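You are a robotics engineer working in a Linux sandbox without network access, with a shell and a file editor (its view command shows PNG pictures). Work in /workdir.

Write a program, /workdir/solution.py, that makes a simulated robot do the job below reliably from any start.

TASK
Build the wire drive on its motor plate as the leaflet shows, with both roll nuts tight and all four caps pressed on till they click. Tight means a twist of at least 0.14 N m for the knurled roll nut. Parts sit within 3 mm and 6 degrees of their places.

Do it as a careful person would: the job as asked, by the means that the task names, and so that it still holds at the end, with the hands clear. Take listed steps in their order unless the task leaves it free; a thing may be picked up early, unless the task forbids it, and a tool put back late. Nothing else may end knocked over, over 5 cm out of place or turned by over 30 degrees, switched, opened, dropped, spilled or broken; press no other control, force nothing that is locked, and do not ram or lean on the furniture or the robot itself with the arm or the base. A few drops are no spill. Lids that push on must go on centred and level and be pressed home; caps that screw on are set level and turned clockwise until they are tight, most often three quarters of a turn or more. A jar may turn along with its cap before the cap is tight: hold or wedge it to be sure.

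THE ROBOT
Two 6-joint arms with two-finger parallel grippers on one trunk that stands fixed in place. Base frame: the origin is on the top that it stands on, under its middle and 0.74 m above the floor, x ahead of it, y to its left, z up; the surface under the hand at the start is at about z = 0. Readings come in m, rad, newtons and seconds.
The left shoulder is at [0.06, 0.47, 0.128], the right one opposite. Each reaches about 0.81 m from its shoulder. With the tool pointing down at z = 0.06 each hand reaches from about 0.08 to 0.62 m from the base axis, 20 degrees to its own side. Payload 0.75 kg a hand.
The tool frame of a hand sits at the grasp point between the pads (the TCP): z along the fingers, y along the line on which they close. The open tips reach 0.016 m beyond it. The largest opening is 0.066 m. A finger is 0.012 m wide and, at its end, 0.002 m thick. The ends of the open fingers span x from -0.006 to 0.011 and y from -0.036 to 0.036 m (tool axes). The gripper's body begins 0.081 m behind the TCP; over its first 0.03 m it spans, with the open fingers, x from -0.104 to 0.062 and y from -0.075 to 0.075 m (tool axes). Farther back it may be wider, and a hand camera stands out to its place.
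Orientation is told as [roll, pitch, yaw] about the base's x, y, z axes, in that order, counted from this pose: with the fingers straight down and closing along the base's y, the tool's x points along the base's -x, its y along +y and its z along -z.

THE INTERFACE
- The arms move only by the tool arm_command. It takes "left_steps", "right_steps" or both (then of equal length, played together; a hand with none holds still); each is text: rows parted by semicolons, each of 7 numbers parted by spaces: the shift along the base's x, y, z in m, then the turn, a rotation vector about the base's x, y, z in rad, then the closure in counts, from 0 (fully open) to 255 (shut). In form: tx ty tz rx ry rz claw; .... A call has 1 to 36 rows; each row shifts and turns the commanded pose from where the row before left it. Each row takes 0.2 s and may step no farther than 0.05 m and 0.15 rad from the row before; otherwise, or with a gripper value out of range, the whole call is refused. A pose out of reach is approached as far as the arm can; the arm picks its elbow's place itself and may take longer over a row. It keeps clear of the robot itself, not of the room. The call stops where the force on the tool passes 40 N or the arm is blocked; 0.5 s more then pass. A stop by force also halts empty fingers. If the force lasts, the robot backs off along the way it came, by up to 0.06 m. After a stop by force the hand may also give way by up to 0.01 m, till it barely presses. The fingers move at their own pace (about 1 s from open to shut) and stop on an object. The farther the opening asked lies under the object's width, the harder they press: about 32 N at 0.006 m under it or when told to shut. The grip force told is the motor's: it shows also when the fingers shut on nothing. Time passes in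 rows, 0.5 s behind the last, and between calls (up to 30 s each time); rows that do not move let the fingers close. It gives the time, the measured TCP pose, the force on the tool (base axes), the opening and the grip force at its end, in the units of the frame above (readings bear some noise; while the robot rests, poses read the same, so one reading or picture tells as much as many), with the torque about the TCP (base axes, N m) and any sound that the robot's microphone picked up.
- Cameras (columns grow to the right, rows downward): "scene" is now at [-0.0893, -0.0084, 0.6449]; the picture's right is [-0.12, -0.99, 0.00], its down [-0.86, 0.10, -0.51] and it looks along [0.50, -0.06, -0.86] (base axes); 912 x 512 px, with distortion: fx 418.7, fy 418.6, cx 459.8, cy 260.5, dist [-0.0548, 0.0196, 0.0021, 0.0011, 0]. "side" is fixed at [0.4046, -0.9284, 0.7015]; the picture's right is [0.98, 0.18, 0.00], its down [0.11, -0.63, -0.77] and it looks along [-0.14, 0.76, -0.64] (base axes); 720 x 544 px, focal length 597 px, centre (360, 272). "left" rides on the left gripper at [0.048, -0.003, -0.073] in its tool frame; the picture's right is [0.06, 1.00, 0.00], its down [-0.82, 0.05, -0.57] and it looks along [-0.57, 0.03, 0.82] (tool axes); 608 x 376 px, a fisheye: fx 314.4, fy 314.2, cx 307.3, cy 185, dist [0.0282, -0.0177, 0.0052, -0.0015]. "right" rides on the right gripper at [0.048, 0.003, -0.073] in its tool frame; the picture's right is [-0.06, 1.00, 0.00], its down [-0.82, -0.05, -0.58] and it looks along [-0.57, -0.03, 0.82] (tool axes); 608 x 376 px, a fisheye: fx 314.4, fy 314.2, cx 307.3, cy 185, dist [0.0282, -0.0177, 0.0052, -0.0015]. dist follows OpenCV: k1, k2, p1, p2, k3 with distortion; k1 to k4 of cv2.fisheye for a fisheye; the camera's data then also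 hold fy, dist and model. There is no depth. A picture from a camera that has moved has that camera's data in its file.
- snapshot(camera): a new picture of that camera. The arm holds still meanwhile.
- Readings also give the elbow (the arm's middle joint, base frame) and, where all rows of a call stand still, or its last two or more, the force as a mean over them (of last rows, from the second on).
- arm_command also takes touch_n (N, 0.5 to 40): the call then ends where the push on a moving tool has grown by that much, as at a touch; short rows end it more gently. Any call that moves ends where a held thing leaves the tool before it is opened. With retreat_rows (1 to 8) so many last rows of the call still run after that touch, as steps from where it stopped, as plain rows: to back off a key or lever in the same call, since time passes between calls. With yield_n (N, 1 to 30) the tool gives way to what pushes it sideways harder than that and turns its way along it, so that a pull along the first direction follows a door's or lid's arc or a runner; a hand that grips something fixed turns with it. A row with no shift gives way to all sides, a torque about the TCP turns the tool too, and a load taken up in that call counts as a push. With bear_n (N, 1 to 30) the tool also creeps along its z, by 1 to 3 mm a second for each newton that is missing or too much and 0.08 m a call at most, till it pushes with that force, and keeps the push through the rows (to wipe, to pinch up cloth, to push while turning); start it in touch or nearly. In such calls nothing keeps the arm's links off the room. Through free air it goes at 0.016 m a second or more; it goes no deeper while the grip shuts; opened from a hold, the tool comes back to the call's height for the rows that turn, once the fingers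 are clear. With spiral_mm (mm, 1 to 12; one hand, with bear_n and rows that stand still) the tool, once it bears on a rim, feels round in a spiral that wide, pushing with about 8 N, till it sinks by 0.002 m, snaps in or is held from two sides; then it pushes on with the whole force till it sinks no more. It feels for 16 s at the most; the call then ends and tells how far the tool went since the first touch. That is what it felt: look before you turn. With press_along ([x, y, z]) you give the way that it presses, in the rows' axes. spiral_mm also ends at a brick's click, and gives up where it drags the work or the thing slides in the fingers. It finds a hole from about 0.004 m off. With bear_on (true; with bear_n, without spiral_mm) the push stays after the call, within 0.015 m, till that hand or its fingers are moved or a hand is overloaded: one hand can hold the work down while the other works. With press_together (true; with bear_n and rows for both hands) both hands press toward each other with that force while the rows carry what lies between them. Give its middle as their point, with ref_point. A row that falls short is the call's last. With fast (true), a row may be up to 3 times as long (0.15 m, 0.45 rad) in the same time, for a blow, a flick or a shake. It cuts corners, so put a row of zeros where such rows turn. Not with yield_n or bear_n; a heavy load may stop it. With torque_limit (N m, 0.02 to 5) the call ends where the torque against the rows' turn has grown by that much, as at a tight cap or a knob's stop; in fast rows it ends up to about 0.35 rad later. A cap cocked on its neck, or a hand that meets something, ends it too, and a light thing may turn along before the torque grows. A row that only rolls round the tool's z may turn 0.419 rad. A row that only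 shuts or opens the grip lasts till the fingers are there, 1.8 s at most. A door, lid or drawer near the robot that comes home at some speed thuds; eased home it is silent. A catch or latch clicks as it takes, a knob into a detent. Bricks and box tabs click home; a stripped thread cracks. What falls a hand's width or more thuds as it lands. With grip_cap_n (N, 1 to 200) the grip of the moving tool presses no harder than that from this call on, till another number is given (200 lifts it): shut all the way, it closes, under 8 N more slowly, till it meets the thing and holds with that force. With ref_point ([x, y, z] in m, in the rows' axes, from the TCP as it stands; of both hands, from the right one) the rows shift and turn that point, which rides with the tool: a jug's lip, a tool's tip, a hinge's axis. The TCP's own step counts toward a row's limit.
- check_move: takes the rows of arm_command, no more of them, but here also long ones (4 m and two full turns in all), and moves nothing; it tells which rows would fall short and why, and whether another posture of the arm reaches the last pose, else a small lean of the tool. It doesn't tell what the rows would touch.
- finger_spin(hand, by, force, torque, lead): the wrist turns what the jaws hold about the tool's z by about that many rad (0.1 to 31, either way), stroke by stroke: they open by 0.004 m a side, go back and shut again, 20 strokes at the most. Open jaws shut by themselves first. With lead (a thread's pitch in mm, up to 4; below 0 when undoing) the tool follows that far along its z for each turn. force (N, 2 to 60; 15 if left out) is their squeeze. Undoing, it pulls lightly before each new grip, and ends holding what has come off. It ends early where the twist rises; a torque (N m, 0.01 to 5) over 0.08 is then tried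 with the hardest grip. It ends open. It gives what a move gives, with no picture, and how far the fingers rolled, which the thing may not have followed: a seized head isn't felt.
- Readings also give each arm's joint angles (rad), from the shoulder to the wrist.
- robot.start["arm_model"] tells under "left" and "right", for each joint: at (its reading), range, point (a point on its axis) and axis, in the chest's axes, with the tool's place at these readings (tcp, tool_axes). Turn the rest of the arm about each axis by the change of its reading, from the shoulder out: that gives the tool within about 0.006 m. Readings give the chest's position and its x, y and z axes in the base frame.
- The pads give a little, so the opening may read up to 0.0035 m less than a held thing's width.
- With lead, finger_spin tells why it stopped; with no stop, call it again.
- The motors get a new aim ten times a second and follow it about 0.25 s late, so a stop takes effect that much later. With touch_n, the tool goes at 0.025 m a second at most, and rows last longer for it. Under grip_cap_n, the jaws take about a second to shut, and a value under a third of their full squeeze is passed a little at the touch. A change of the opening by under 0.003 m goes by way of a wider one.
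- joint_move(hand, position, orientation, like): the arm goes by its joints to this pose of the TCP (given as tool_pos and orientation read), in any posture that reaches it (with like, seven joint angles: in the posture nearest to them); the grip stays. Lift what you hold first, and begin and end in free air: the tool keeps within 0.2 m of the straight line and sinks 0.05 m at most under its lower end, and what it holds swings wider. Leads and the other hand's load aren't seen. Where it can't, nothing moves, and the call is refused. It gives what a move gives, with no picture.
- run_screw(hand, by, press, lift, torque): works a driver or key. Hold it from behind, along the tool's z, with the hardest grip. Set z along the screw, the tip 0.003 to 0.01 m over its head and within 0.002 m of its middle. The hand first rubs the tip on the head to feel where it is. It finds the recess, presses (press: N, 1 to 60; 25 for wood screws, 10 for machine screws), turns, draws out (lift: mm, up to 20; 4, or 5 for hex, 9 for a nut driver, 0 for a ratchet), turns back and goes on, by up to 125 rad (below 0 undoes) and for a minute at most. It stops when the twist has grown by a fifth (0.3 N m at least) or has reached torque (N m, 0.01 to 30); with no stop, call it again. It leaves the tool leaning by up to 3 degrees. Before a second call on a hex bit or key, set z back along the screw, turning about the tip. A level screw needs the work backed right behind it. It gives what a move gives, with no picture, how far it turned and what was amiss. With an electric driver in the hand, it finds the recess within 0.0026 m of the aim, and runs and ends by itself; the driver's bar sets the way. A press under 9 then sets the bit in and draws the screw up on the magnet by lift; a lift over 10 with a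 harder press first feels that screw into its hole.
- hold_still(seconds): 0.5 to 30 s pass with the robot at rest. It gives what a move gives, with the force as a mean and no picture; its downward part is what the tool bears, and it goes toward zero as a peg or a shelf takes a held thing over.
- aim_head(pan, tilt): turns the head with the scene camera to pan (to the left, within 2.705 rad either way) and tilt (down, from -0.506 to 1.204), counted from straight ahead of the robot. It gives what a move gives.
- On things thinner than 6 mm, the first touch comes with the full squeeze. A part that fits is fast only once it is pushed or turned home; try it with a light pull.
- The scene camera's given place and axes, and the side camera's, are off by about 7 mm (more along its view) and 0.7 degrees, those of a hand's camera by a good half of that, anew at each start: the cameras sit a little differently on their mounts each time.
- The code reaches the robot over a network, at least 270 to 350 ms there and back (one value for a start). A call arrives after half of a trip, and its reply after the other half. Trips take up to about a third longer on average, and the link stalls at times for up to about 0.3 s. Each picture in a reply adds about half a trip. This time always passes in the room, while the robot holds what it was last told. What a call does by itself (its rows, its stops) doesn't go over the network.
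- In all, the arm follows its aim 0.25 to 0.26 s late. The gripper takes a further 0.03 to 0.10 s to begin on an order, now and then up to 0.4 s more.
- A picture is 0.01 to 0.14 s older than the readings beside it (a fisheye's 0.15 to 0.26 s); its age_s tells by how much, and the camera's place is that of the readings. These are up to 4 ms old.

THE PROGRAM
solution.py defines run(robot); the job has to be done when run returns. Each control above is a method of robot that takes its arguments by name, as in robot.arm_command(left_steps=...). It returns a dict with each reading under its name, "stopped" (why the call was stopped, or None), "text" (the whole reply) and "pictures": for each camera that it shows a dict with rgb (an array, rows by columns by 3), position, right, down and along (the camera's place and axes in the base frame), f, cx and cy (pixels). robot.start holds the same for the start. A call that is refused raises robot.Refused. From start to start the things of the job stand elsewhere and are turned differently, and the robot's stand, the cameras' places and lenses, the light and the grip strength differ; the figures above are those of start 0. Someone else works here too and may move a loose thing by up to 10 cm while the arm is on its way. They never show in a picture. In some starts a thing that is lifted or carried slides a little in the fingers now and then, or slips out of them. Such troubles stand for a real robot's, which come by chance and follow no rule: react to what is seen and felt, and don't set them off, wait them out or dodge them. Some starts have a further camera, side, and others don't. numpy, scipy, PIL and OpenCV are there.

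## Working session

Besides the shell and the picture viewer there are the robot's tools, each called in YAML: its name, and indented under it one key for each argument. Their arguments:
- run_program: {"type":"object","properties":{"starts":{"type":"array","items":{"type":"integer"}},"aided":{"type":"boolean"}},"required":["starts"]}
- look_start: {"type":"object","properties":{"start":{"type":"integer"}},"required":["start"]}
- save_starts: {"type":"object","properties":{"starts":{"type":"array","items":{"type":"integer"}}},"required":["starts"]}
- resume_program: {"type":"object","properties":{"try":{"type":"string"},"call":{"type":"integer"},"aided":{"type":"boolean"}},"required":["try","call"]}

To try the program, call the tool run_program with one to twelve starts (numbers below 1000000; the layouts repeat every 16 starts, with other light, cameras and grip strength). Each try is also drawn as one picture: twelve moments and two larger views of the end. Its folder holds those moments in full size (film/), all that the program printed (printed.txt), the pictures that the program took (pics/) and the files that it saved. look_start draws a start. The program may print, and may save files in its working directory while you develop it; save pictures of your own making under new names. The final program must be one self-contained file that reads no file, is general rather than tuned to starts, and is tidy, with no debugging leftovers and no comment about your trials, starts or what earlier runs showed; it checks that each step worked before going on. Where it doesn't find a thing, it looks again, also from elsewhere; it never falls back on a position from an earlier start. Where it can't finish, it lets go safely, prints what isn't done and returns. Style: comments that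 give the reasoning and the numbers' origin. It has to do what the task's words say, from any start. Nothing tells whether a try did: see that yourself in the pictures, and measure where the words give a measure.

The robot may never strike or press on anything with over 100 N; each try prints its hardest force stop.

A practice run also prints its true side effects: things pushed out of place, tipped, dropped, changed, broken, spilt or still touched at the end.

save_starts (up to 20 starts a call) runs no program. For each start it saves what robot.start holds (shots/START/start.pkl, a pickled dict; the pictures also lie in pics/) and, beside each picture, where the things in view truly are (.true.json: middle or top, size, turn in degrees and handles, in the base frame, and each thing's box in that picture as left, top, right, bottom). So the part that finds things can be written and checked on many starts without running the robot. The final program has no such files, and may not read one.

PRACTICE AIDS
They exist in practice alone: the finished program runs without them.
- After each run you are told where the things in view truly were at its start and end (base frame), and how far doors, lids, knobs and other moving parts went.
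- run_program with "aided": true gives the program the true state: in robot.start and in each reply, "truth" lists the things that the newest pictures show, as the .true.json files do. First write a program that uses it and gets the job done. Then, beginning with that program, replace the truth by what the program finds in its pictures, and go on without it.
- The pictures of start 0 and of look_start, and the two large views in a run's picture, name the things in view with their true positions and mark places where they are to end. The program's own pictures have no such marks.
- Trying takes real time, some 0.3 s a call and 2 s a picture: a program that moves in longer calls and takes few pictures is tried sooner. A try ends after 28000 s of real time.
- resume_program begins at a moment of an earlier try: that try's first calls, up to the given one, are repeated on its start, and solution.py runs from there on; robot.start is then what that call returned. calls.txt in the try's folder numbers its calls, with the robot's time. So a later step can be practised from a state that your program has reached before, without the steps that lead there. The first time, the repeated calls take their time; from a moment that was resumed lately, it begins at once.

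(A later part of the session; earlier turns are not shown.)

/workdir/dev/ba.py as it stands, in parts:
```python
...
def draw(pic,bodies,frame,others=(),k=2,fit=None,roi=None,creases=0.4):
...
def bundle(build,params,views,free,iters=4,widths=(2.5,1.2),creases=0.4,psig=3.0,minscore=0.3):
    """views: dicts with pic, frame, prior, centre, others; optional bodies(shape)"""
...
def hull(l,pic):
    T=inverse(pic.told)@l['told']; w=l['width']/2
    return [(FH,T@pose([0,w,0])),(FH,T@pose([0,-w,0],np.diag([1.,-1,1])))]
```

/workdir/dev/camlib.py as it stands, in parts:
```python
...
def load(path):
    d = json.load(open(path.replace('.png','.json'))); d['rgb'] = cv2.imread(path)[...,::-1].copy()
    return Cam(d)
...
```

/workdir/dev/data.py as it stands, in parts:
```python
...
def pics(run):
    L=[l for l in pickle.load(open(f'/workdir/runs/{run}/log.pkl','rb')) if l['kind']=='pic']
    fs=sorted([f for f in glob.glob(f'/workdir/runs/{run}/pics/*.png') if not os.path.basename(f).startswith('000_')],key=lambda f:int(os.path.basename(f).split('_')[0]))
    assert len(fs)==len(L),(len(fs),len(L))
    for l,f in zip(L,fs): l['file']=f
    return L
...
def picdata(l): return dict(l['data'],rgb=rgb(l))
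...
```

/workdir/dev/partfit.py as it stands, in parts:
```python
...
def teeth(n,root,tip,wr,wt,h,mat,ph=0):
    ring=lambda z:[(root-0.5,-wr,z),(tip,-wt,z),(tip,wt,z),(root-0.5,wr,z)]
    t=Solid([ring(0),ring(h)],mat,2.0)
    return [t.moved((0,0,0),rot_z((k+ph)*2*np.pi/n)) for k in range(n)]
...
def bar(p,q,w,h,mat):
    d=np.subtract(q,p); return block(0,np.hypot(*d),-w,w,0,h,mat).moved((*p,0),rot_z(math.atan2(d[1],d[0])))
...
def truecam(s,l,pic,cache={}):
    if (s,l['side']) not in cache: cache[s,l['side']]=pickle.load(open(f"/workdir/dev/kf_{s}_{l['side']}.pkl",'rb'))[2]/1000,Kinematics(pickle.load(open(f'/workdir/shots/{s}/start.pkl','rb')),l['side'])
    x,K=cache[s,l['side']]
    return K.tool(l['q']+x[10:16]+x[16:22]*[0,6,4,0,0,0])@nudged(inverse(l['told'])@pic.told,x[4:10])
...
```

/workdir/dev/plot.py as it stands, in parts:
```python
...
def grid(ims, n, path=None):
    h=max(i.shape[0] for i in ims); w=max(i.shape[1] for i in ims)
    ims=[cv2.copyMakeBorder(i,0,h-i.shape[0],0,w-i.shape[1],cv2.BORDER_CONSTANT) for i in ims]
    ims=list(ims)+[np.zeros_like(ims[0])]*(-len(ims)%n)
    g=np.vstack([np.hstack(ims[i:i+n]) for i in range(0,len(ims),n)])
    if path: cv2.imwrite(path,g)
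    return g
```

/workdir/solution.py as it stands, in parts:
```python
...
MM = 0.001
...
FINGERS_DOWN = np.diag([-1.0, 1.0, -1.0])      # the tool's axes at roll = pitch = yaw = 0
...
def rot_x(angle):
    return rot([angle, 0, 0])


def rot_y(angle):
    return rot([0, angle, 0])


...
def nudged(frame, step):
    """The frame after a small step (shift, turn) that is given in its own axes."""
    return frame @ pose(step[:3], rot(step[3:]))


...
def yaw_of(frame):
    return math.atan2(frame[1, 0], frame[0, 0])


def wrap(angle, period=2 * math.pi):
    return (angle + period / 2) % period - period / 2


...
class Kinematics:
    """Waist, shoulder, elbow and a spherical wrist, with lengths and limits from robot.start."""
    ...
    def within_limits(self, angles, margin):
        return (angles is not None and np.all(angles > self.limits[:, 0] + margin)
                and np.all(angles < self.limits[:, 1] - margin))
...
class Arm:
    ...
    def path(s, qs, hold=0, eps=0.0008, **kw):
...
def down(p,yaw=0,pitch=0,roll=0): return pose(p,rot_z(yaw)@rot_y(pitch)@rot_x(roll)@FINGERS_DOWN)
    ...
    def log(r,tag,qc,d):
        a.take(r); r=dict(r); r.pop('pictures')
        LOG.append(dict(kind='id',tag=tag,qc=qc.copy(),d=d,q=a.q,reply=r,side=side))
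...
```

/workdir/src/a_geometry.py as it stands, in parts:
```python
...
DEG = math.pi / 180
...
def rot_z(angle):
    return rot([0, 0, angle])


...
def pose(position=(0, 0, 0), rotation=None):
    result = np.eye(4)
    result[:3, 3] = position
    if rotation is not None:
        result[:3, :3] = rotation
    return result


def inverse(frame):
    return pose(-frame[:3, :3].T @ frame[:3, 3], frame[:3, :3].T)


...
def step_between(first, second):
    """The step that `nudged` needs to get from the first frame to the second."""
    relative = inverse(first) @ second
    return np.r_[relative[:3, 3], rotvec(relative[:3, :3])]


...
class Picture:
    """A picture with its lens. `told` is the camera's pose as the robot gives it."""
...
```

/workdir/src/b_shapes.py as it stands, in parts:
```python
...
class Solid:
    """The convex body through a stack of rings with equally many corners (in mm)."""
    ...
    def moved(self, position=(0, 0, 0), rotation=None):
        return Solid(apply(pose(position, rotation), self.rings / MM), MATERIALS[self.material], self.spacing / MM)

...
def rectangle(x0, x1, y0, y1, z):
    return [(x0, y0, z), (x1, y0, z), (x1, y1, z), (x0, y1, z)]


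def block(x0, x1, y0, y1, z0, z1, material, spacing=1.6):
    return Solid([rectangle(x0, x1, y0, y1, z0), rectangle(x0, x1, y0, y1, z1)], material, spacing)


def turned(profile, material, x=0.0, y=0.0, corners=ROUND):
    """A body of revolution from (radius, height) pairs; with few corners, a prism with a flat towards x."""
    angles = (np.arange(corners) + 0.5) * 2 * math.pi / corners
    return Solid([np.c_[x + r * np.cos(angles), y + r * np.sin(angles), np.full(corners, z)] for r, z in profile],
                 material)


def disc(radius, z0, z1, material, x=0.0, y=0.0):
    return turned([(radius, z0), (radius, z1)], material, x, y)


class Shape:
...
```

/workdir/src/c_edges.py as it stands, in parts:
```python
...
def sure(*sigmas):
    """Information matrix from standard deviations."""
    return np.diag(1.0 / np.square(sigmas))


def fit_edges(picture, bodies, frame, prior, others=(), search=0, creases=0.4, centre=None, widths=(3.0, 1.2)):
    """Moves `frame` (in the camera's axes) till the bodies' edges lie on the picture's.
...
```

View /workdir/tmp/a.png

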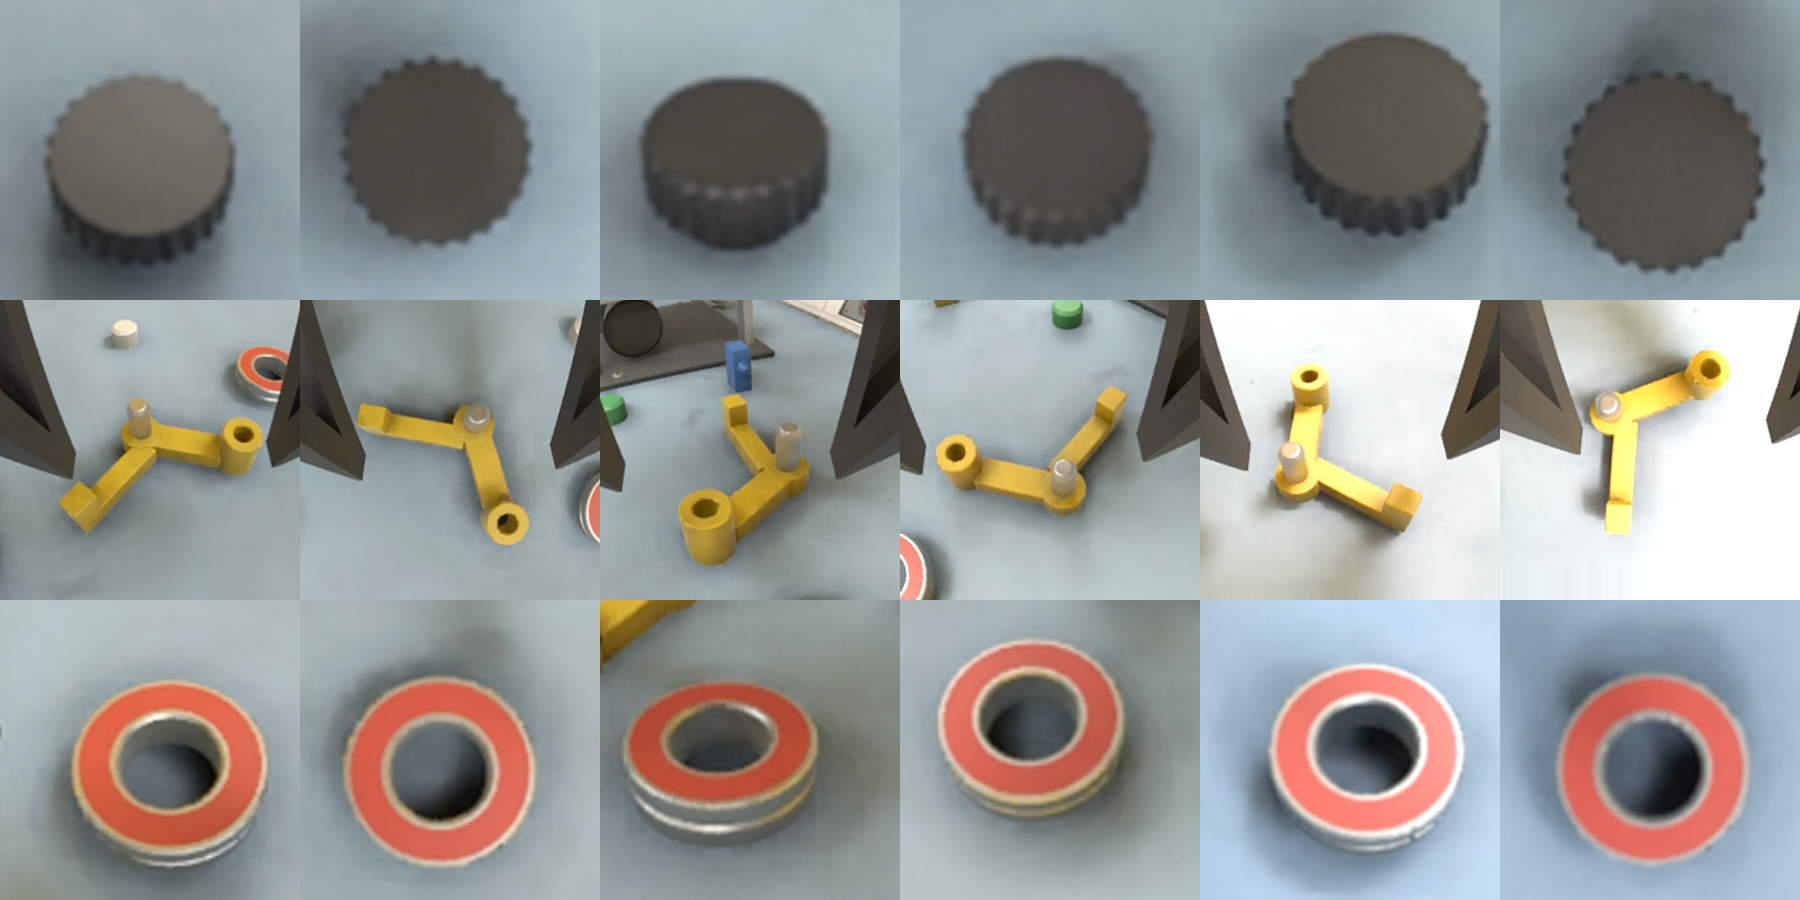

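View /workdir/tmp/leaf.png

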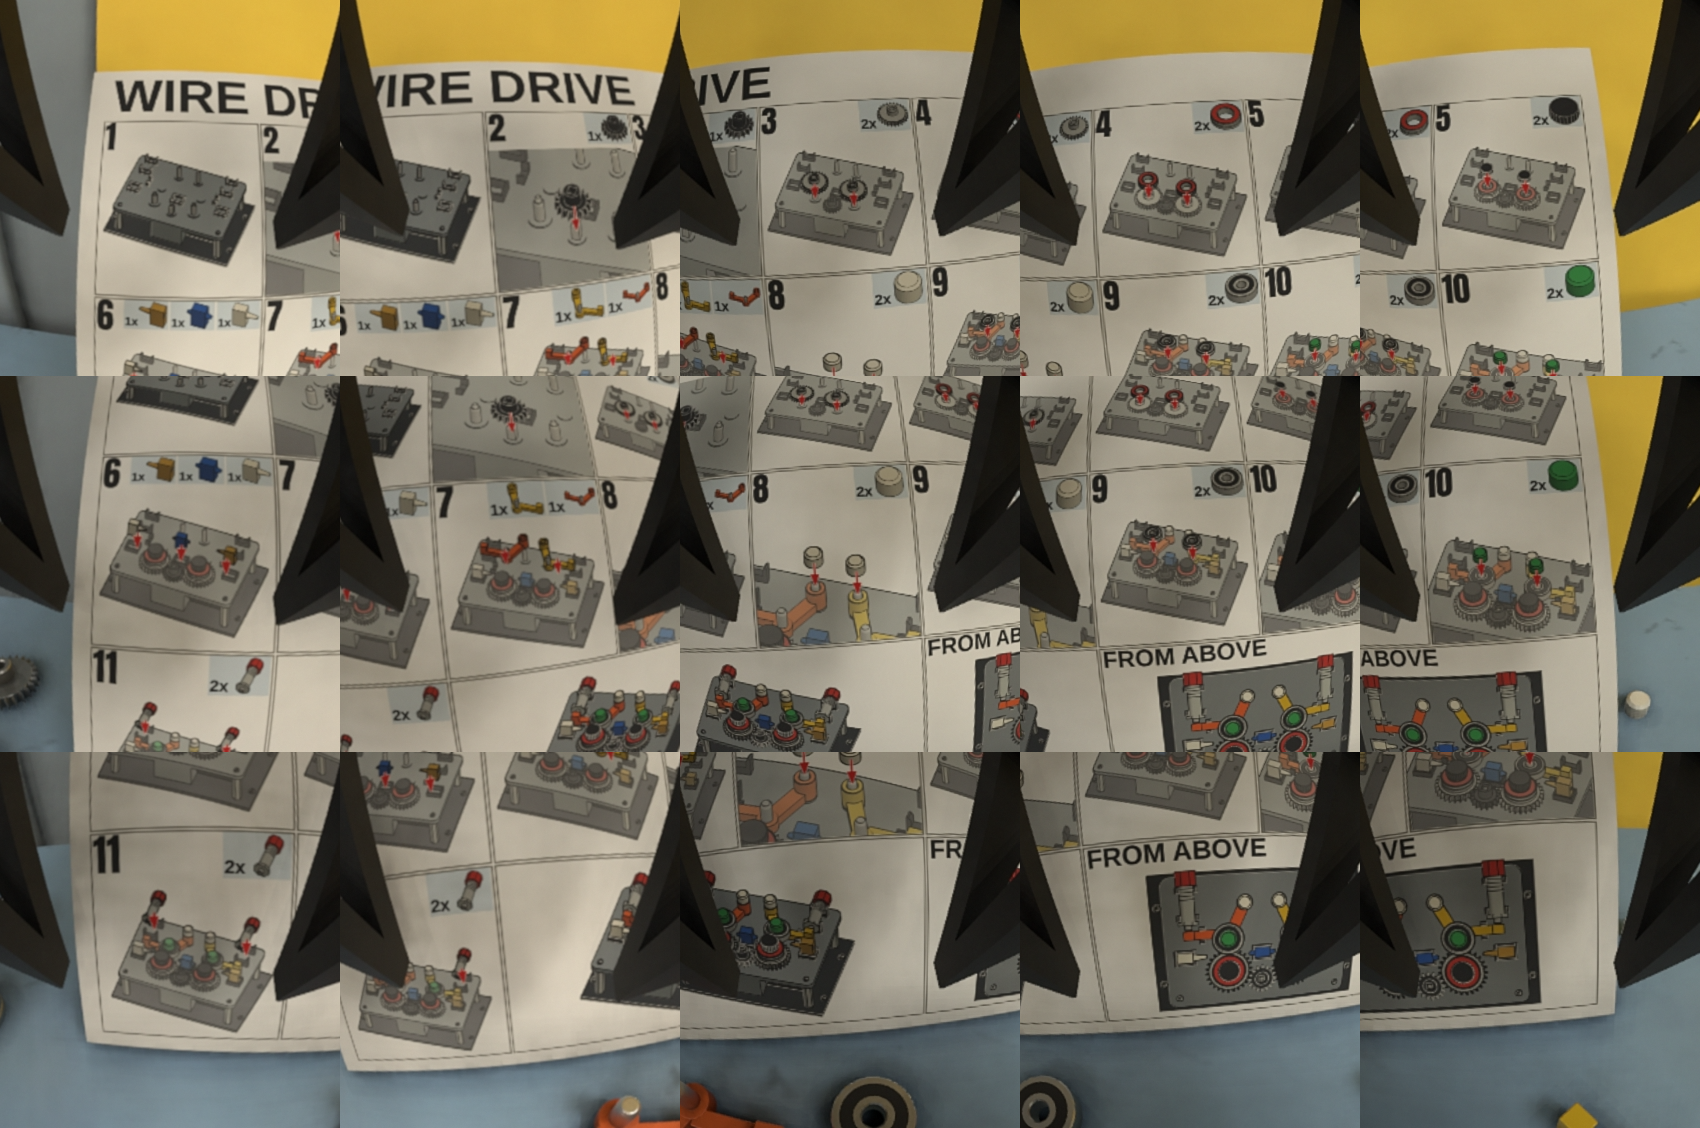

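```bash
cd /workdir/dev; cat > partfit2.py <<'E'
from partfit import *
def nut(r,H,r0,z0): return Shape([turned([(r0,0),(r,z0),(r,H)],'black')])
def arm(s,mat):
    def f(br,bh,ho,w,w2,h,ex,ey,er,eh,pr,H,pr2,tx,ty,tw,tl,th,bx,pz):
        return Shape([disc(br,0,bh,mat),disc(ho,bh-3,bh+.03,'hole'),bar((0,0),(ex,s*ey),w,h,mat),bar((bx,s*ey),(bx,s*ty),w2,h,mat),disc(er,0,eh,mat,ex,s*ey),turned([(pr,eh),(pr,pz),(pr2,H)],'steel',ex,s*ey),block(tx-tw,tx+tw,s*ty-tl,s*ty+tl,0,th,mat)])
    return f
def gear(root,tip,wr,wt,h,hub,H,ho,ph,hz,hr):
    return Shape([disc(root,0,h,'steel'),turned([(hub,h),(hub,hz),(hr,H)],'steel'),disc(ho,H-1,H+.03,'hole')]+teeth(26,root,tip,wr,wt,h,'steel',ph/10))
AP=dict(br=8.8,bh=21,ho=4.3,w=6.2,w2=5,h=8.6,ex=-41,ey=20,er=9.3,eh=9.5,pr=4.9,H=29,pr2=3.4,tx=-33.7,ty=64,tw=4.8,tl=5.9,th=20,bx=-34,pz=26.5)
PARTS={'knurled roll nut':(nut,dict(r=13.4,H=15,r0=11,z0=3)),'yellow':(arm(-1,'yellow'),AP),'drive gear':(gear,dict(root=23.8,tip=27.8,wr=.8,wt=.4,h=9.6,hub=10,H=22,ho=5.3,ph=0,hz=19,hr=8))}
ALL=[(s,l) for s in (0,2,3,15) for l in pics(f'005_start{s}') if isinstance(l['tag'],dict)]
ims=[]
for name,(b,P) in PARTS.items():
    sh=b(**P); views=[]
    for s,l in ALL:
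        t=l['tag']; n=t['name'] if t['name']!='pressure arm' else {'left':'orange','right':'yellow'}[l['side']]
        if n!=name: continue
        pic=Picture(picdata(l)); C=inverse(truecam(s,l,pic)); others=hull(l,pic); pr=sure(.006,.006,.003,.01,.01,.03); fs=[]
        for k in range(4 if n not in('knurled roll nut',) else 1):
            F=C@pose([*t['centre'][:2],0],rot_z((t['yaw']+90*k)*DEG))@pose([*-sh.centre[:2],0])
            fs.append((fit_edges(pic,[(sh,np.eye(4))],F,pr,others,search=30,widths=(4,2.5,1.2)),F,k))
        f,F,k=max(fs,key=lambda a:a[0].score)
        if f.score>0.4: views.append(dict(pic=pic,frame=f.frame,centre=F,prior=pr,others=others,k=k,s=s))
    print(name,t['size'],len(views),end=' ')
    P=bundle(b,P,views,list(P),iters=6,widths=(3,),psig=2)
    print('   dz',np.round([step_between(v['centre'],v['frame'])[2]*1000 for v in views],0))
    for v in views[:4]+views[-2:]: ims.append(draw(v['pic'],[(b(**P),np.eye(4))],v['frame'],fit=v['fit'],roi=(0,300)))
grid(ims,6,'../tmp/a.png')
ims=[]
for l in pics('005_start0')+pics('005_start2'):
    if l['tag']=='gripper': print(l['cam'],l['side'],l['file']); ims.append(gam(gam(rgb(l)))[...,::-1])
grid(ims[:6],2,'../tmp/b.png')
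E
python3 partfit2.py
```

```text
knurled roll nut [0.022, 0.066, 0.022] 12 score 0.842 step 0.01 r=13.43 H=13.24(0.8) r0=10.15(0.8) z0=4.78(0.9)
   dz [-3. -6. -4. -4.  4.  3.  5.  4.  1. -1.  1. -0.]
yellow [0.022, 0.066, 0.022] 8 score 0.888 step 0.01 br=8.80 bh=21.01(0.2) ho=4.32 w=6.34 w2=4.87 h=8.50 ex=-40.83(0.3) ey=19.96(0.2) er=9.31 eh=9.23(0.2) pr=4.97 H=28.35(0.3) pr2=3.57 tx=-33.91(0.3) ty=63.80(0.5) tw=4.79 tl=5.86 th=20.09(0.2) bx=-33.81(0.3) pz=25.70(0.3)
   dz [-1. -2. -0. -0.  1.  2.  1.  1.]
drive gear [0.022, 0.066, 0.022] 11 score 0.633 step 0.05 root=23.78(0.2) tip=27.83(0.2) wr=0.80 wt=0.35 h=9.55(0.2) hub=9.98 H=21.08(0.2) ho=5.38 ph=0.13(0.4) hz=21.14(0.2) hr=10.05
   dz [-5. -6. -6.  2.  1.  2.  2.  2.  1.  2.  3.]
left left /workdir/runs/005_start0/pics/333_left.png
left left /workdir/runs/005_start0/pics/336_left.png
left left /workdir/runs/005_start0/pics/339_left.png
left left /workdir/runs/005_start0/pics/342_left.png
left left /workdir/runs/005_start0/pics/346_left.png
left left /workdir/runs/005_start0/pics/349_left.png
left left /workdir/runs/005_start0/pics/352_left.png
left left /workdir/runs/005_start0/pics/355_left.png
left left /workdir/runs/005_start0/pics/358_left.png
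left left /workdir/runs/005_start0/pics/361_left.png
```

View /workdir/tmp/a.png

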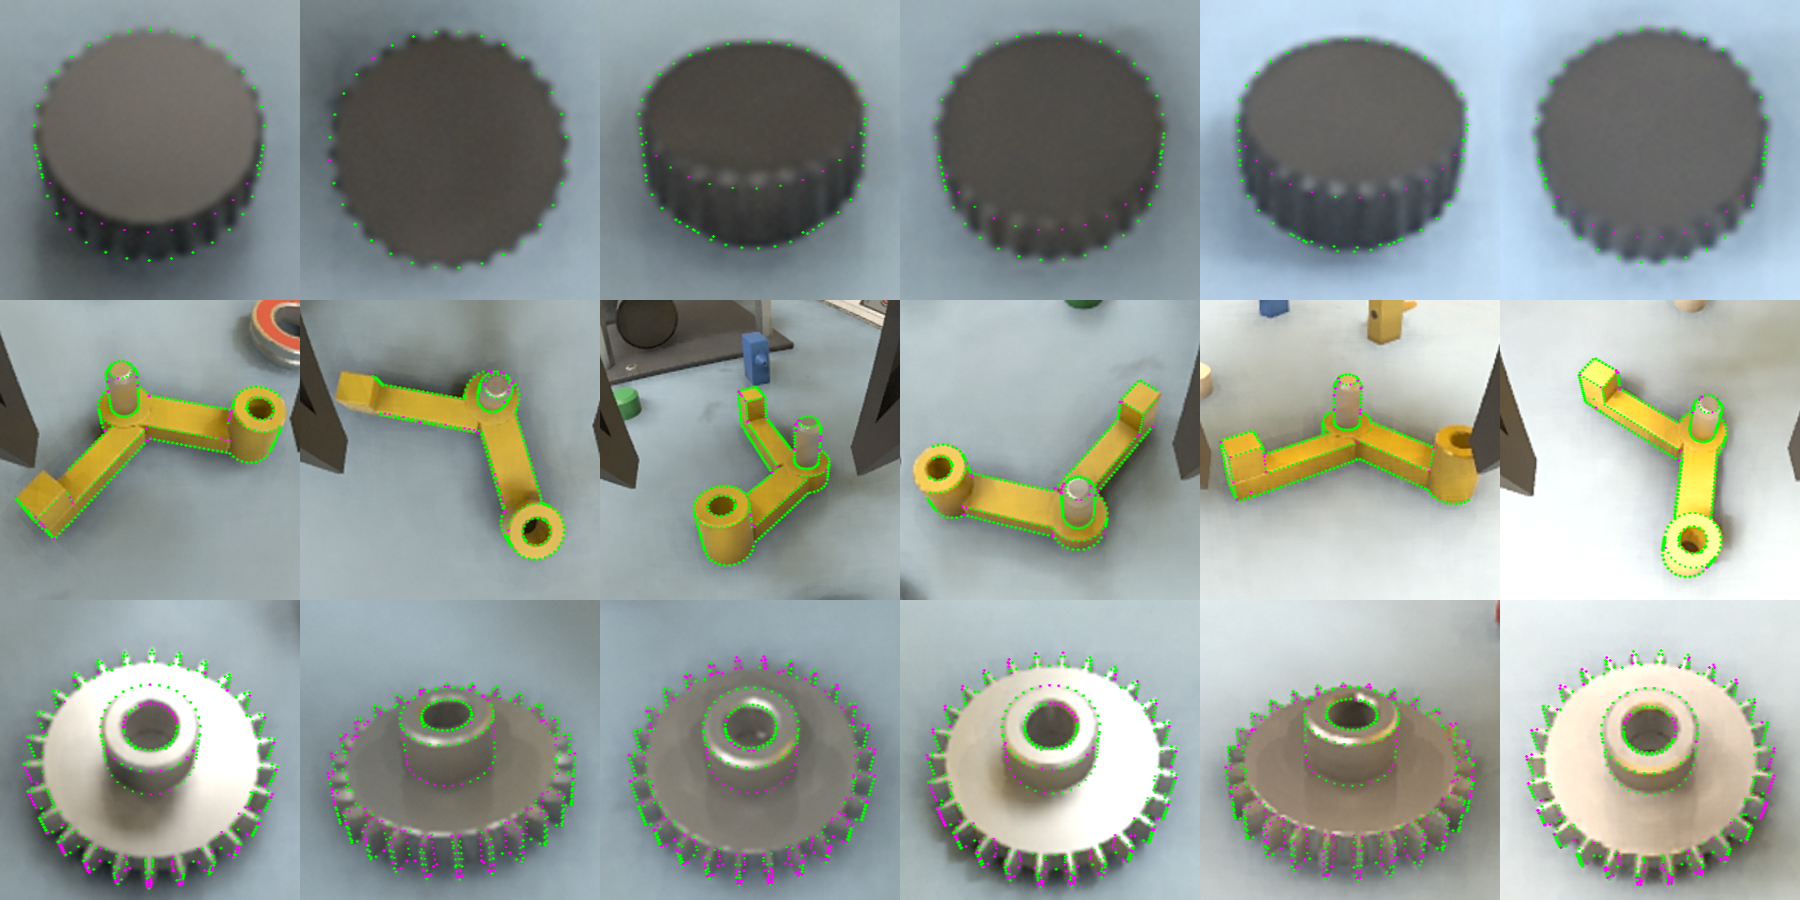

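View /workdir/tmp/b.png

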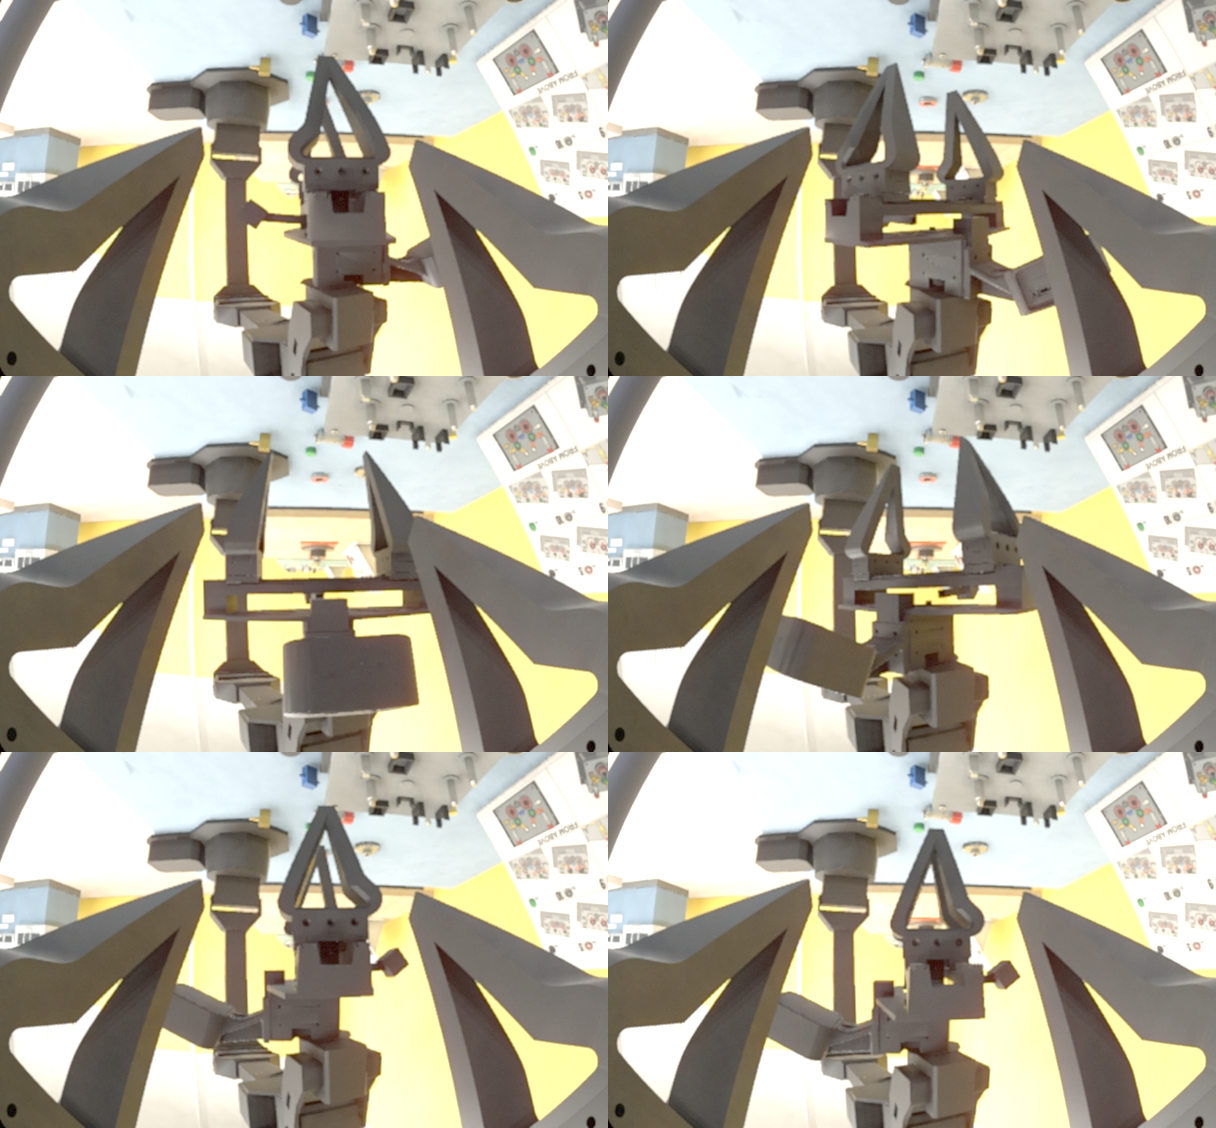

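```bash
cd /workdir; cat > src/d_models.py <<'E'
from c_edges import *


# ----------------------------------------------------------------------------------------------
# The kit, the hand and the surroundings. All sizes are in mm, measured by fitting these very
# shapes to hand-camera pictures. The plate's frame has its origin in the middle guide's socket
# on the top face, with x towards the leaflet.
# ----------------------------------------------------------------------------------------------

PLATE_HEIGHT = 70.5 * MM


def plate_shape():
    def outline(z):
        angles = np.array([0, 26, 64, 90]) * DEG
        centres = ((82.1, 102.5), (-52.75, 102.5), (-52.75, -102.5), (82.1, -102.5))
        return [(x + 9.2 * math.cos(a + k * math.pi / 2), y + 9.2 * math.sin(a + k * math.pi / 2), z)
                for k, (x, y) in enumerate(centres) for a in angles]

    def cheeks(x, y, yaw, half, inner, outer, height):
        """Two walls that face each other, each with its lead-in."""
        wall = Solid([rectangle(-half, half, inner, outer, 0), rectangle(-half, half, inner, outer, height - 2.35),
                      rectangle(-half, half, outer - 0.1, outer, height)], "black")
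        return [wall.moved((x, y, 0), rot_z((yaw + turn) * DEG)) for turn in (0, 180)]

    solids = [Solid([outline(-6), outline(0)], "plate", 3.0), block(-66.1, 95.2, -122.2, 122.2, -70.5, -64.6, "base", 4.0),
              disc(9.25, 0, 3.1, "plate", -34), turned([(5.66, 0), (5.66, 19.7)], "plate", -34, corners=4),
              turned([(5.66, 19.7), (3.54, 22.2)], "steel", -34, corners=4)]
    for y in (-90, 0, 90):
        solids += cheeks(0, y, 0, 9.35, 9.5, 12.34, 8.4) + cheeks(0, y, 90, 9.5, 6.3, 9.35, 8.4)
    for side in (1, -1):
        solids += cheeks(25.9, 69 * side, 90, 3.6, 6.0, 9.7, 10.7)
        solids.append(block(19.9, 31.9, 69 * side - 3.6, 69 * side + 3.6, 0, 1.0, "black"))
        for x in (46.4, 77.4):
            solids += cheeks(x, 84 * side, 0, 3.5, 8.65, 12.2, 19.8)
            solids.append(block(x - 3.5, x + 3.5, 84 * side - 8.65, 84 * side + 8.65, 0, 8.9, "black"))
        solids += [disc(3.15, 0, 1.2, "steel", -50.8, 100.7 * side), disc(8.4, 0, 3.1, "plate", 19, 40 * side),
                   disc(11.2, 0, 3.1, "plate", -20, 40 * side), disc(4.9, 0, 26, "plate", -20, 40 * side),
                   turned([(3.9, 26), (1.9, 30.3)], "steel", -20, 40 * side),
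                   disc(9.5, 0, 3.1, "plate", 60, 20 * side), disc(3.9, 0, 28.9, "plate", 60, 20 * side),
                   turned([(3.9, 28.9), (2.05, 31.4)], "steel", 60, 20 * side)]
    return Shape(solids)


def teeth(count, root, tip, root_half, tip_half, height, material):
    tooth = Solid([[(root - 0.5, -root_half, z), (tip, -tip_half, z), (tip, tip_half, z), (root - 0.5, root_half, z)]
                   for z in (0, height)], material, 2.0)
    return [tooth.moved(rotation=rot_z(2 * math.pi * k / count)) for k in range(count)]


def guide_solids(material, noses):
    return [block(-5.75, 5.75, -8.75, 8.75, 0, 30, material)] + [
        turned([(3.9, 8.75), (1.7, 8.75 + abs(length))], material).moved((0, 0, 18), rot_x(-math.copysign(90, length) * DEG))
        for length in noses]


def pressure_arm_solids(material, side):
    """The origin is the pivot. `side` is 1 for the arm on the left and -1 for its mirror image."""
    return [disc(8.8, 0, 21, material), disc(4.3, 18, 21.03, "hole"),
            block(0, 45.6, -6.3, 6.3, 0, 8.6, material).moved(rotation=rot_z(math.atan2(20 * side, -41))),
            disc(9.3, 0, 9.3, material, -41, 20 * side),
            turned([(4.95, 9.3), (4.95, 25.8), (3.55, 28.5)], "steel", -41, 20 * side),
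            block(-38.8, -29, 20 * side, 64 * side, 0, 8.6, material),
            block(-38.7, -29.1, 58 * side, 69.8 * side, 0, 20, material)]


def tensioner_solids():
    return [solid.moved((0, 0, 11), rot_y(90 * DEG)) for solid in (
        turned([(11.9, 16.85), (11.9, 33)], "red", corners=8), disc(8.1, -23.7, 16.85, "steel"),
        turned([(11.9, -27.8), (11.9, -23.7)], "steel", corners=8), disc(3.9, -33, -27.8, "steel"))]


class Grip:
    """Where a part can be pinched: over (x, y), with the fingertips down to the height `floor`.

    `yaw` is that of the hand, in degrees (0 closes along the part's y; None for any), `width` what lies between.
    """

    def __init__(self, width, floor, yaw=None, x=0.0, y=0.0, fitting=True):
        self.width, self.point = width * MM, np.array([x, y, floor]) * MM
        self.yaws = np.arange(0, 360, 15) * DEG if yaw is None else np.array([yaw, yaw + 180]) * DEG
        self.fitting = fitting                 # firm enough to fit the part, not just to move it


class Kind:
    """A kind of part. Its frame is under its bore or middle, turned as the plate's when it is fitted.

    `period` is the turn in degrees after which it looks the same (0: round), and `lead` how far above its seat
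    it first meets its pin or socket.
    """

    def __init__(self, name, solids, period, lead, *grips):
        self.name, self.shape, self.period, self.lead, self.grips = name, Shape(solids), period * DEG, lead * MM, grips


PLATE = plate_shape()
PINION = Kind("motor pinion", [disc(13.9, 0, 8.4, "black"), disc(8.3, 8.4, 23.5, "black"),
                               block(-4.1, 4.1, -4.1, 4.1, 22.5, 23.53, "hole")]
              + teeth(16, 13.9, 17.9, 1.63, 0.25, 8.4, "black"), 90, 19.5, Grip(16.6, 11))
GEAR = Kind("drive gear", [disc(23.8, 0, 9.6, "steel"), disc(10, 9.6, 21.2, "steel"), disc(5.35, 20, 21.23, "hole")]
            + teeth(26, 23.8, 27.8, 0.8, 0.4, 9.6, "steel"), 360 / 26, 27.5, Grip(20, 12))
FEED_ROLL = Kind("feed roll", [disc(19.7, 0, 11.8, "steel"), disc(18.5, 10, 11.82, "red"), disc(10.6, 10, 11.84, "steel")],
                 0, 17.5, Grip(40, 2))
NUT = Kind("roll nut", [disc(13.4, 6, 15, "black"), disc(8.5, 0, 6, "black")], 0, 6, Grip(26, 4))
GUIDE_GRIPS = Grip(12, 16, 90), Grip(18, 23, 0, fitting=False)
OUTLET_GUIDE = Kind("outlet guide", guide_solids("brass", [16]), 360, 8.5, *GUIDE_GRIPS)
MIDDLE_GUIDE = Kind("middle guide", guide_solids("blue", [7, -7]), 180, 8.5, *GUIDE_GRIPS)
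INLET_GUIDE = Kind("inlet guide", guide_solids("white", [-16]), 360, 8.5, *GUIDE_GRIPS)
YELLOW_ARM = Kind("yellow pressure arm", pressure_arm_solids("yellow", -1), 360, 28.5, Grip(17.6, 10.5))
ORANGE_ARM = Kind("orange pressure arm", pressure_arm_solids("orange", 1), 360, 28.5, Grip(17.6, 10.5))
PIVOT_CAP = Kind("pivot cap", [turned([(8.5, 0), (8.5, 10.2), (6.7, 13.2)], "white")], 0, 8, Grip(17, 2))
PRESSURE_ROLL = Kind("pressure roll", [disc(17.85, 0, 12, "steel"), disc(14.8, 9, 12.02, "base"),
                                       disc(9, 9, 12.04, "steel"), disc(5.6, 9, 12.06, "hole")], 0, 20, Grip(36, 2))
ROLL_CAP = Kind("roll cap", [turned([(9.5, 0), (9.5, 10.2), (7.7, 13.2)], "green")], 0, 8, Grip(19, 2))
TENSIONER = Kind("spring tensioner", tensioner_solids(), 360, 11, Grip(16.2, 4, 0, x=-2))

# The leaflet's steps 2 to 11, each part with its seat on the plate.
STEPS = [(kind, pose(np.array(seat) * MM)) for kind, *seats in (
    (PINION, (-34, 0, 3)),
    (GEAR, (-20, -40, 3), (-20, 40, 3)),
    (FEED_ROLL, (-20, -40, 13), (-20, 40, 13)),
    (NUT, (-20, -40, 25), (-20, 40, 25)),
    (OUTLET_GUIDE, (0, -90, 0)), (MIDDLE_GUIDE, (0, 0, 0)), (INLET_GUIDE, (0, 90, 0)),
    (YELLOW_ARM, (60, -20, 3)), (ORANGE_ARM, (60, 20, 3)),
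    (PIVOT_CAP, (60, -20, 24), (60, 20, 24)),
    (PRESSURE_ROLL, (19, -40, 13), (19, 40, 13)),
    (ROLL_CAP, (19, -40, 25), (19, 40, 25)),
    (TENSIONER, (65, -84, 6), (65, 84, 6)),
) for seat in seats]
KINDS = list(dict.fromkeys(kind for kind, _ in STEPS))

# One finger in the tool's axes, with its pad at y = 0: the wedge whose edges are fitted, and its rounder root.
FINGER = Shape([Solid([rectangle(-19.3, 18.3, 5.0, 24.6, -35), rectangle(-1.26, 8.69, 0, 1.7, 14.8)], "finger", 1.2)])
FINGER_ROOT = Shape([Solid([rectangle(-28, 31, 3, 25, -62), rectangle(-28, 31, 3, 25, -42),
                            rectangle(-22, 23, 3, 23, -32)], "unknown", 50)])
# What needs room, after the robot's description: a finger, and the rail, wrist, bracket and camera.
FINGER_HULL = Shape([Solid([rectangle(-28, 31, 0, 28, -81), rectangle(-28, 31, 0, 28, -42),
                            rectangle(-3, 10, 0, 2, 16)], "unknown", 50)])
HAND = Shape([block(-22, 28, -75, 75, -112, -81, "unknown", 50), block(-40, 35, -40, 40, -235, -105, "unknown", 50),
              block(-104, -30, -28, 28, -160, -90, "unknown", 50), block(25, 66, -14, 14, -100, -68, "unknown", 50)])
FINGERTIP = np.array([3.0, 0, 16.0]) * MM      # the middle of the fingers' ends
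FINGERTIP_HALF = 5 * MM

# The leaflet stands on a card behind the plate and leans away from it.
LEAFLET = Shape([block(0, 4, -210, 210, 0, 297, "white", 6.0).moved((210, 0, -70.5), rot_y(25 * DEG))])


def finger_poses(width):
    return [pose((0, width / 2, 0)), pose((0, -width / 2, 0), np.diag([1.0, -1.0, 1.0]))]
E
cat > src/e_calibration.py <<'E'
from d_models import *


# ----------------------------------------------------------------------------------------------
# Calibration. The motors' readings are off by some degrees and the hand cameras by some mm, anew
# at each start. Every sighting of the fingers, the plate or a part on the table narrows that down.
# ----------------------------------------------------------------------------------------------

class Thing:
    """Something that rests at a known height and lean; its place and yaw are estimated."""

    def __init__(self, kind, frame):
        self.kind, self.frame = kind, frame


class Calibration:
    PRIOR = np.array([20, 15, 15, 60, 25, 50, 3, 3, 3, 5, 5, 5]) * 1e-3    # six joints (rad), the mount (m, rad)
    ENCODER = 0.9e-3                           # rad: steps of 1.5 mrad and a little backlash

    def __init__(self, arms):
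        self.arms = list(arms)
        self.sightings = []

    @staticmethod
    def slopes(arm, angles, frame):
        """How a pose seems to step (in its own axes) in the hand camera as each of the arm's 12 errors grows."""
        links = arm.kinematics.links(angles + arm.errors[:6])
        camera = links[-1] @ arm.mount
        frame = links[-1] if frame is None else frame
        axes = np.vstack([[link[:3, axis] for link, axis in zip(links, Kinematics.AXES)], np.zeros((3, 3)), camera[:3, :3].T])
        shifts = np.cross(axes, frame[:3, 3] - np.array([link[:3, 3] for link in links[:6] + [camera] * 6]))
        shifts[6:9] = camera[:3, :3].T
        return -np.vstack([(shifts @ frame[:3, :3]).T, (axes @ frame[:3, :3]).T]), inverse(camera) @ frame

    def add(self, arm, angles, thing, fit, size):
        """Takes in a fit of a thing that is about 2 `size` across; `thing` is None for the arm's own fingers."""
        ray = inverse(fit.frame)[:3, 3]
        doubt = np.zeros((6, 6))               # errors that all edge samples share: blur, the shape's own faults
        doubt[:3, :3] = np.outer(ray, ray) * (0.2 * MM / size) ** 2 + np.eye(3) * (0.15 * MM) ** 2
        doubt[3:, 3:] = np.eye(3) * (0.2 * MM / size) ** 2
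        if thing is not None:
            by_joint = self.slopes(arm, angles, thing.frame)[0][:, :6]
            doubt += by_joint @ by_joint.T * self.ENCODER ** 2
        information = np.linalg.solve(np.eye(6) + fit.information @ doubt, fit.information)
        self.sightings.append((arm, angles, thing, fit.frame, information))
        self.solve()

    def solve(self, rounds=3):
        things = list(dict.fromkeys(thing for _, _, thing, _, _ in self.sightings if thing is not None))
        first = 12 * len(self.arms)
        for number in range(rounds):
            weights = np.r_[np.tile(self.PRIOR ** -2.0, len(self.arms)), np.tile([1.0, 1.0, 10.0], len(things))]
            normal = np.diag(weights)
            pull = -weights * np.r_[np.concatenate([arm.errors for arm in self.arms]), np.zeros(3 * len(things))]
            for count, (arm, angles, thing, seen, information) in enumerate(self.sightings, 1):
                slopes, expected = self.slopes(arm, angles, None if thing is None else thing.frame)
                columns = 12 * self.arms.index(arm) + np.arange(12)
                if thing is None:
                    slopes[:, :6] = 0
                else:
                    axes = thing.frame[:3, :3]
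                    slopes = np.c_[slopes, np.r_[axes[0], 0, 0, 0], np.r_[axes[1], 0, 0, 0], np.r_[0, 0, 0, axes[2]]]
                    columns = np.r_[columns, first + 3 * things.index(thing) + np.arange(3)]
                gap = step_between(expected, seen)
                # A sighting that disagrees with the rest fades; the newest gets one round to make its case.
                fresh = number == 0 and count == len(self.sightings)
                weighted = slopes.T @ information / (1.0 if fresh else 1 + gap @ information @ gap / 20)
                normal[np.ix_(columns, columns)] += weighted @ slopes
                pull[columns] += weighted @ gap
            covariance = np.linalg.inv(normal)
            change = covariance @ pull
            for i, arm in enumerate(self.arms):
                own = slice(12 * i, 12 * i + 12)
                arm.errors, arm.doubt = arm.errors + change[own], covariance[own, own]
            for thing, (x, y, yaw) in zip(things, change[first:].reshape(-1, 3)):
                thing.frame = pose(thing.frame[:3, 3] + (x, y, 0), rot_z(yaw) @ thing.frame[:3, :3])
E
cat > src/f_arm.py <<'E'
from e_calibration import *


# ----------------------------------------------------------------------------------------------
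# One arm
# ----------------------------------------------------------------------------------------------

class Setback(Exception):
    """A step went wrong in a way that another attempt may mend."""


class Arm:
    """Moves an arm by true poses, making up for the errors of its readings and for its soft, sticky joints."""

    OPEN = 66 * MM
    STIFFNESS = np.array([43, 265, 227, 78, 37, 10.4])     # N m / rad of the servos
    STRAIGHTEST_ELBOW = 0.33                   # rad; the robot cuts moves short from about 0.15

    def __init__(self, robot, side):
        self.robot, self.side = robot, side
        self.kinematics = Kinematics(robot.start, side)
        self.errors, self.doubt = np.zeros(12), np.diag(Calibration.PRIOR ** 2)
        self.take(robot.start)
        self.told_mount = inverse(self.told) @ Picture(robot.start["pictures"][side]).told
        self.claw = 0
        self.aim = None                        # the joint angles that the servos are told, where known
        self.sense = np.zeros(6, int)          # the way each joint last turned
        self.habit = np.zeros((3, 6))          # lag beyond the rule, for each sense

    def take(self, reply):
        roll, pitch, yaw = reply[self.side + "_orientation"]
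        self.told = pose(reply[self.side + "_tool_pos"], rot_z(yaw) @ rot_y(pitch) @ rot_x(roll) @ FINGERS_DOWN)
        self.angles = self.kinematics.solve(self.told)
        self.width = reply[self.side + "_gripper_width"]
        self.force = np.array(reply[self.side + "_wrist_force"], float)
        self.moment = np.array(reply[self.side + "_moment"], float)
        return reply

    @property
    def mount(self):
        return nudged(self.told_mount, self.errors[6:])

    @property
    def tool(self):
        return self.kinematics.tool(self.angles + self.errors[:6])

    def angles_for(self, tool, margin=0.06):
        """What the joints read at a true pose; None where the arm can't get there."""
        angles = self.kinematics.solve(tool)
        if angles is None:
            return None
        angles = wrap(angles - self.errors[:6])
        # The wrist stays bent: where it is straight, the forearm would have to spin.
        usable = angles[2] > self.STRAIGHTEST_ELBOW + margin - 0.15 and angles[4] > 0.2 + margin
        return angles if usable and self.kinematics.within_limits(angles, margin) else None

    def lag(self, angles, sense):
        """Reading minus aim at rest: the sag under the arm's weight, less the friction's play (as measured)."""
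        links = self.kinematics.links(angles)
        outward = np.array([math.cos(angles[0]), math.sin(angles[0]), 0])
        elbow, wrist, tip = ((links[i][:3, 3] - links[0][:3, 3]) @ outward for i in (2, 4, 6))
        sag = np.array([0, 37 * wrist, 28 * (wrist - elbow), 0, 2 + 150 * (tip - wrist), 0])
        play = np.array([3, 1.5 + 25 * wrist, 7.5, 4, 3.5, 2.7])
        return (sag - sense * play) * 1e-3 + self.habit[sense, np.arange(6)]

    def renew_aim(self):
        """Rows count from the commanded pose, which stops and other calls change; joint_move sets it outright."""
        aim = self.angles - self.lag(self.angles, 0 * self.sense)
        tool = self.kinematics.tool(aim)
        turn = tool[:3, :3] @ FINGERS_DOWN
        orientation = [math.atan2(turn[2, 1], turn[2, 2]), -math.asin(turn[2, 0]), yaw_of(turn)]
        self.take(self.robot.joint_move(hand=self.side, position=tool[:3, 3].tolist(), orientation=orientation,
                                        like=self.like))
        self.aim, self.sense, self.aim_is_sure = aim, 0 * self.sense, True
E
python3 - <<'E'
import pickle,numpy as np,sys
sys.path.insert(0,'/workdir/src')
from d_models import *
s=pickle.load(open('/workdir/shots/0/start.pkl','rb'))
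print(s['left_tool_pos'],s['left_orientation'],s['left_joint angles'],s['left_gripper_width'])
L=pickle.load(open('/workdir/runs/005_start0/log.pkl','rb'))
m=[l for l in L if l['kind']=='move']
for l in m[5:40:12]: print(l['side'],np.round(l['q'],3),l['reply'][l['side']+'_joint angles'])
print(m[5]['reply']['text'])
for k in KINDS: print(k.name,len(k.shape.edges),len(k.shape.solids))
print(len(PLATE.edges))
import json,glob
seen={}
for f in glob.glob('/workdir/shots/*/pics/*.true.json'):
    for t in json.load(open(f))['things']: seen.setdefault(t['name'],set()).add((tuple(t.get('size',())),tuple(t.get('foot_top_z',()))))
for k,v in seen.items(): print(k,list(v)[:3])
E
grep -n "joint_move" -B3 -A3 solution.py | head -30
```

```text
[0.3676, 0.3184, 0.2557] [0.007, 0.011, -0.005] [0.457, -0.044, 0.0, 1.531, -0.002, 1.669, 0.452] 0.066
left [-1.177  1.009  0.376  0.212  1.663  2.266] [1.178, 0.813, 0.0, 0.572, -0.213, 1.662, -2.267]
left [-1.105  1.105  0.214 -0.042  1.619  0.163] [1.105, 0.911, 0.0, 0.405, 0.042, 1.623, -0.164]
left [-1.075  0.924  0.554 -0.078  1.514 -1.958] [1.075, 0.726, 0.0, 0.752, 0.08, 1.513, 1.957]
t: 25.5
left_tool_pos: [0.3177, -0.0419, 0.1519]
left_orientation: [-0.061, 0.222, 2.862]
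left_wrist_force: [-8.0, 22.2, -6.4]
left_moment: [-0.26, 0.02, -0.06]
left_gripper_width: 0.066
left_gripper_force: 0.1
left_joint angles: [1.178, 0.813, 0.0, 0.572, -0.213, 1.662, -2.267]
left_elbow: [0.1593, 0.2321, 0.2893]
right_tool_pos: [0.2964, -0.5002, 0.2455]
right_orientation: [0.018, 0.003, -0.002]
right_wrist_force: [2.3, 0.8, 1.9]
right_moment: [-0.05, 0.09, -0.01]
right_gripper_width: 0.0661
right_gripper_force: 0.0
right_joint angles: [-0.141, -0.393, 0.0, 1.906, 0.017, 1.635, -0.138]
right_elbow: [0.0037, -0.4643, 0.4281]
left joints allow a turn about the tool's z of: [0.698, -5.236]
chest position: [-0.0001, -0.0, 0.1282]
chest axes: [[1.0, 0.0, 0.0], [0.0, 1.0, 0.0], [0.0, 0.0, 1.0]]
head pan, tilt: [-0.497, 1.0]
motor pinion 1068 19
drive gear 1472 29
feed roll 480 3
roll nut 416 2
outlet guide 491 2
middle guide 450 3
inlet guide 491 2
yellow pressure arm 1712 7
orange pressure arm 1712 7
pivot cap 352 1
pressure roll 672 4
roll cap 352 1
spring tensioner 1280 4
7400
motor pinion [((0.036, 0.036, 0.024), (0.0, 0.024))]
inlet guide [((0.034, 0.012, 0.03), (0.0, 0.03))]
middle guide [((0.032, 0.012, 0.03), (0.0, 0.03))]
outlet guide [((0.034, 0.012, 0.03), (0.0, 0.03))]
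drive gear [((0.056, 0.055, 0.022), (0.0, 0.022))]
grooved feed roll [((0.04, 0.039, 0.012), (0.0, 0.012))]
pressure arm [((0.079, 0.059, 0.029), (0.0, 0.029))]
smooth pressure roll [((0.037, 0.036, 0.012), (0.0, 0.012))]
spring tensioner [((0.022, 0.066, 0.022), (0.0, 0.022))]
knurled roll nut [((0.027, 0.027, 0.015), (0.0, 0.015))]
pivot cap [((0.017, 0.017, 0.013), (0.0, 0.013))]
242-        LOG.append(dict(kind='id',tag=tag,qc=qc.copy(),d=d,q=a.q,reply=r,side=side))
243-    def jm(T):
244-        t=time.time(); q0=a.q
245:        r=robot.joint_move(hand=side,position=[float(v) for v in T[:3,3]],orientation=rpy(T),like=a.reply[side+'_joint angles'])
246-        st['q']=K.solve(T); t1=a.reply['t']; log(r,'jm',st['q'],st['q']-q0)
247-        print('jm',round(time.time()-t,1),round(r['t']-t1,1),np.round((a.q-st['q'])*1000),[x for x in r['text'].split('\n') if not x.startswith(('left','right','chest','head','t:'))])
248-    def play(qs,tag,d):
```

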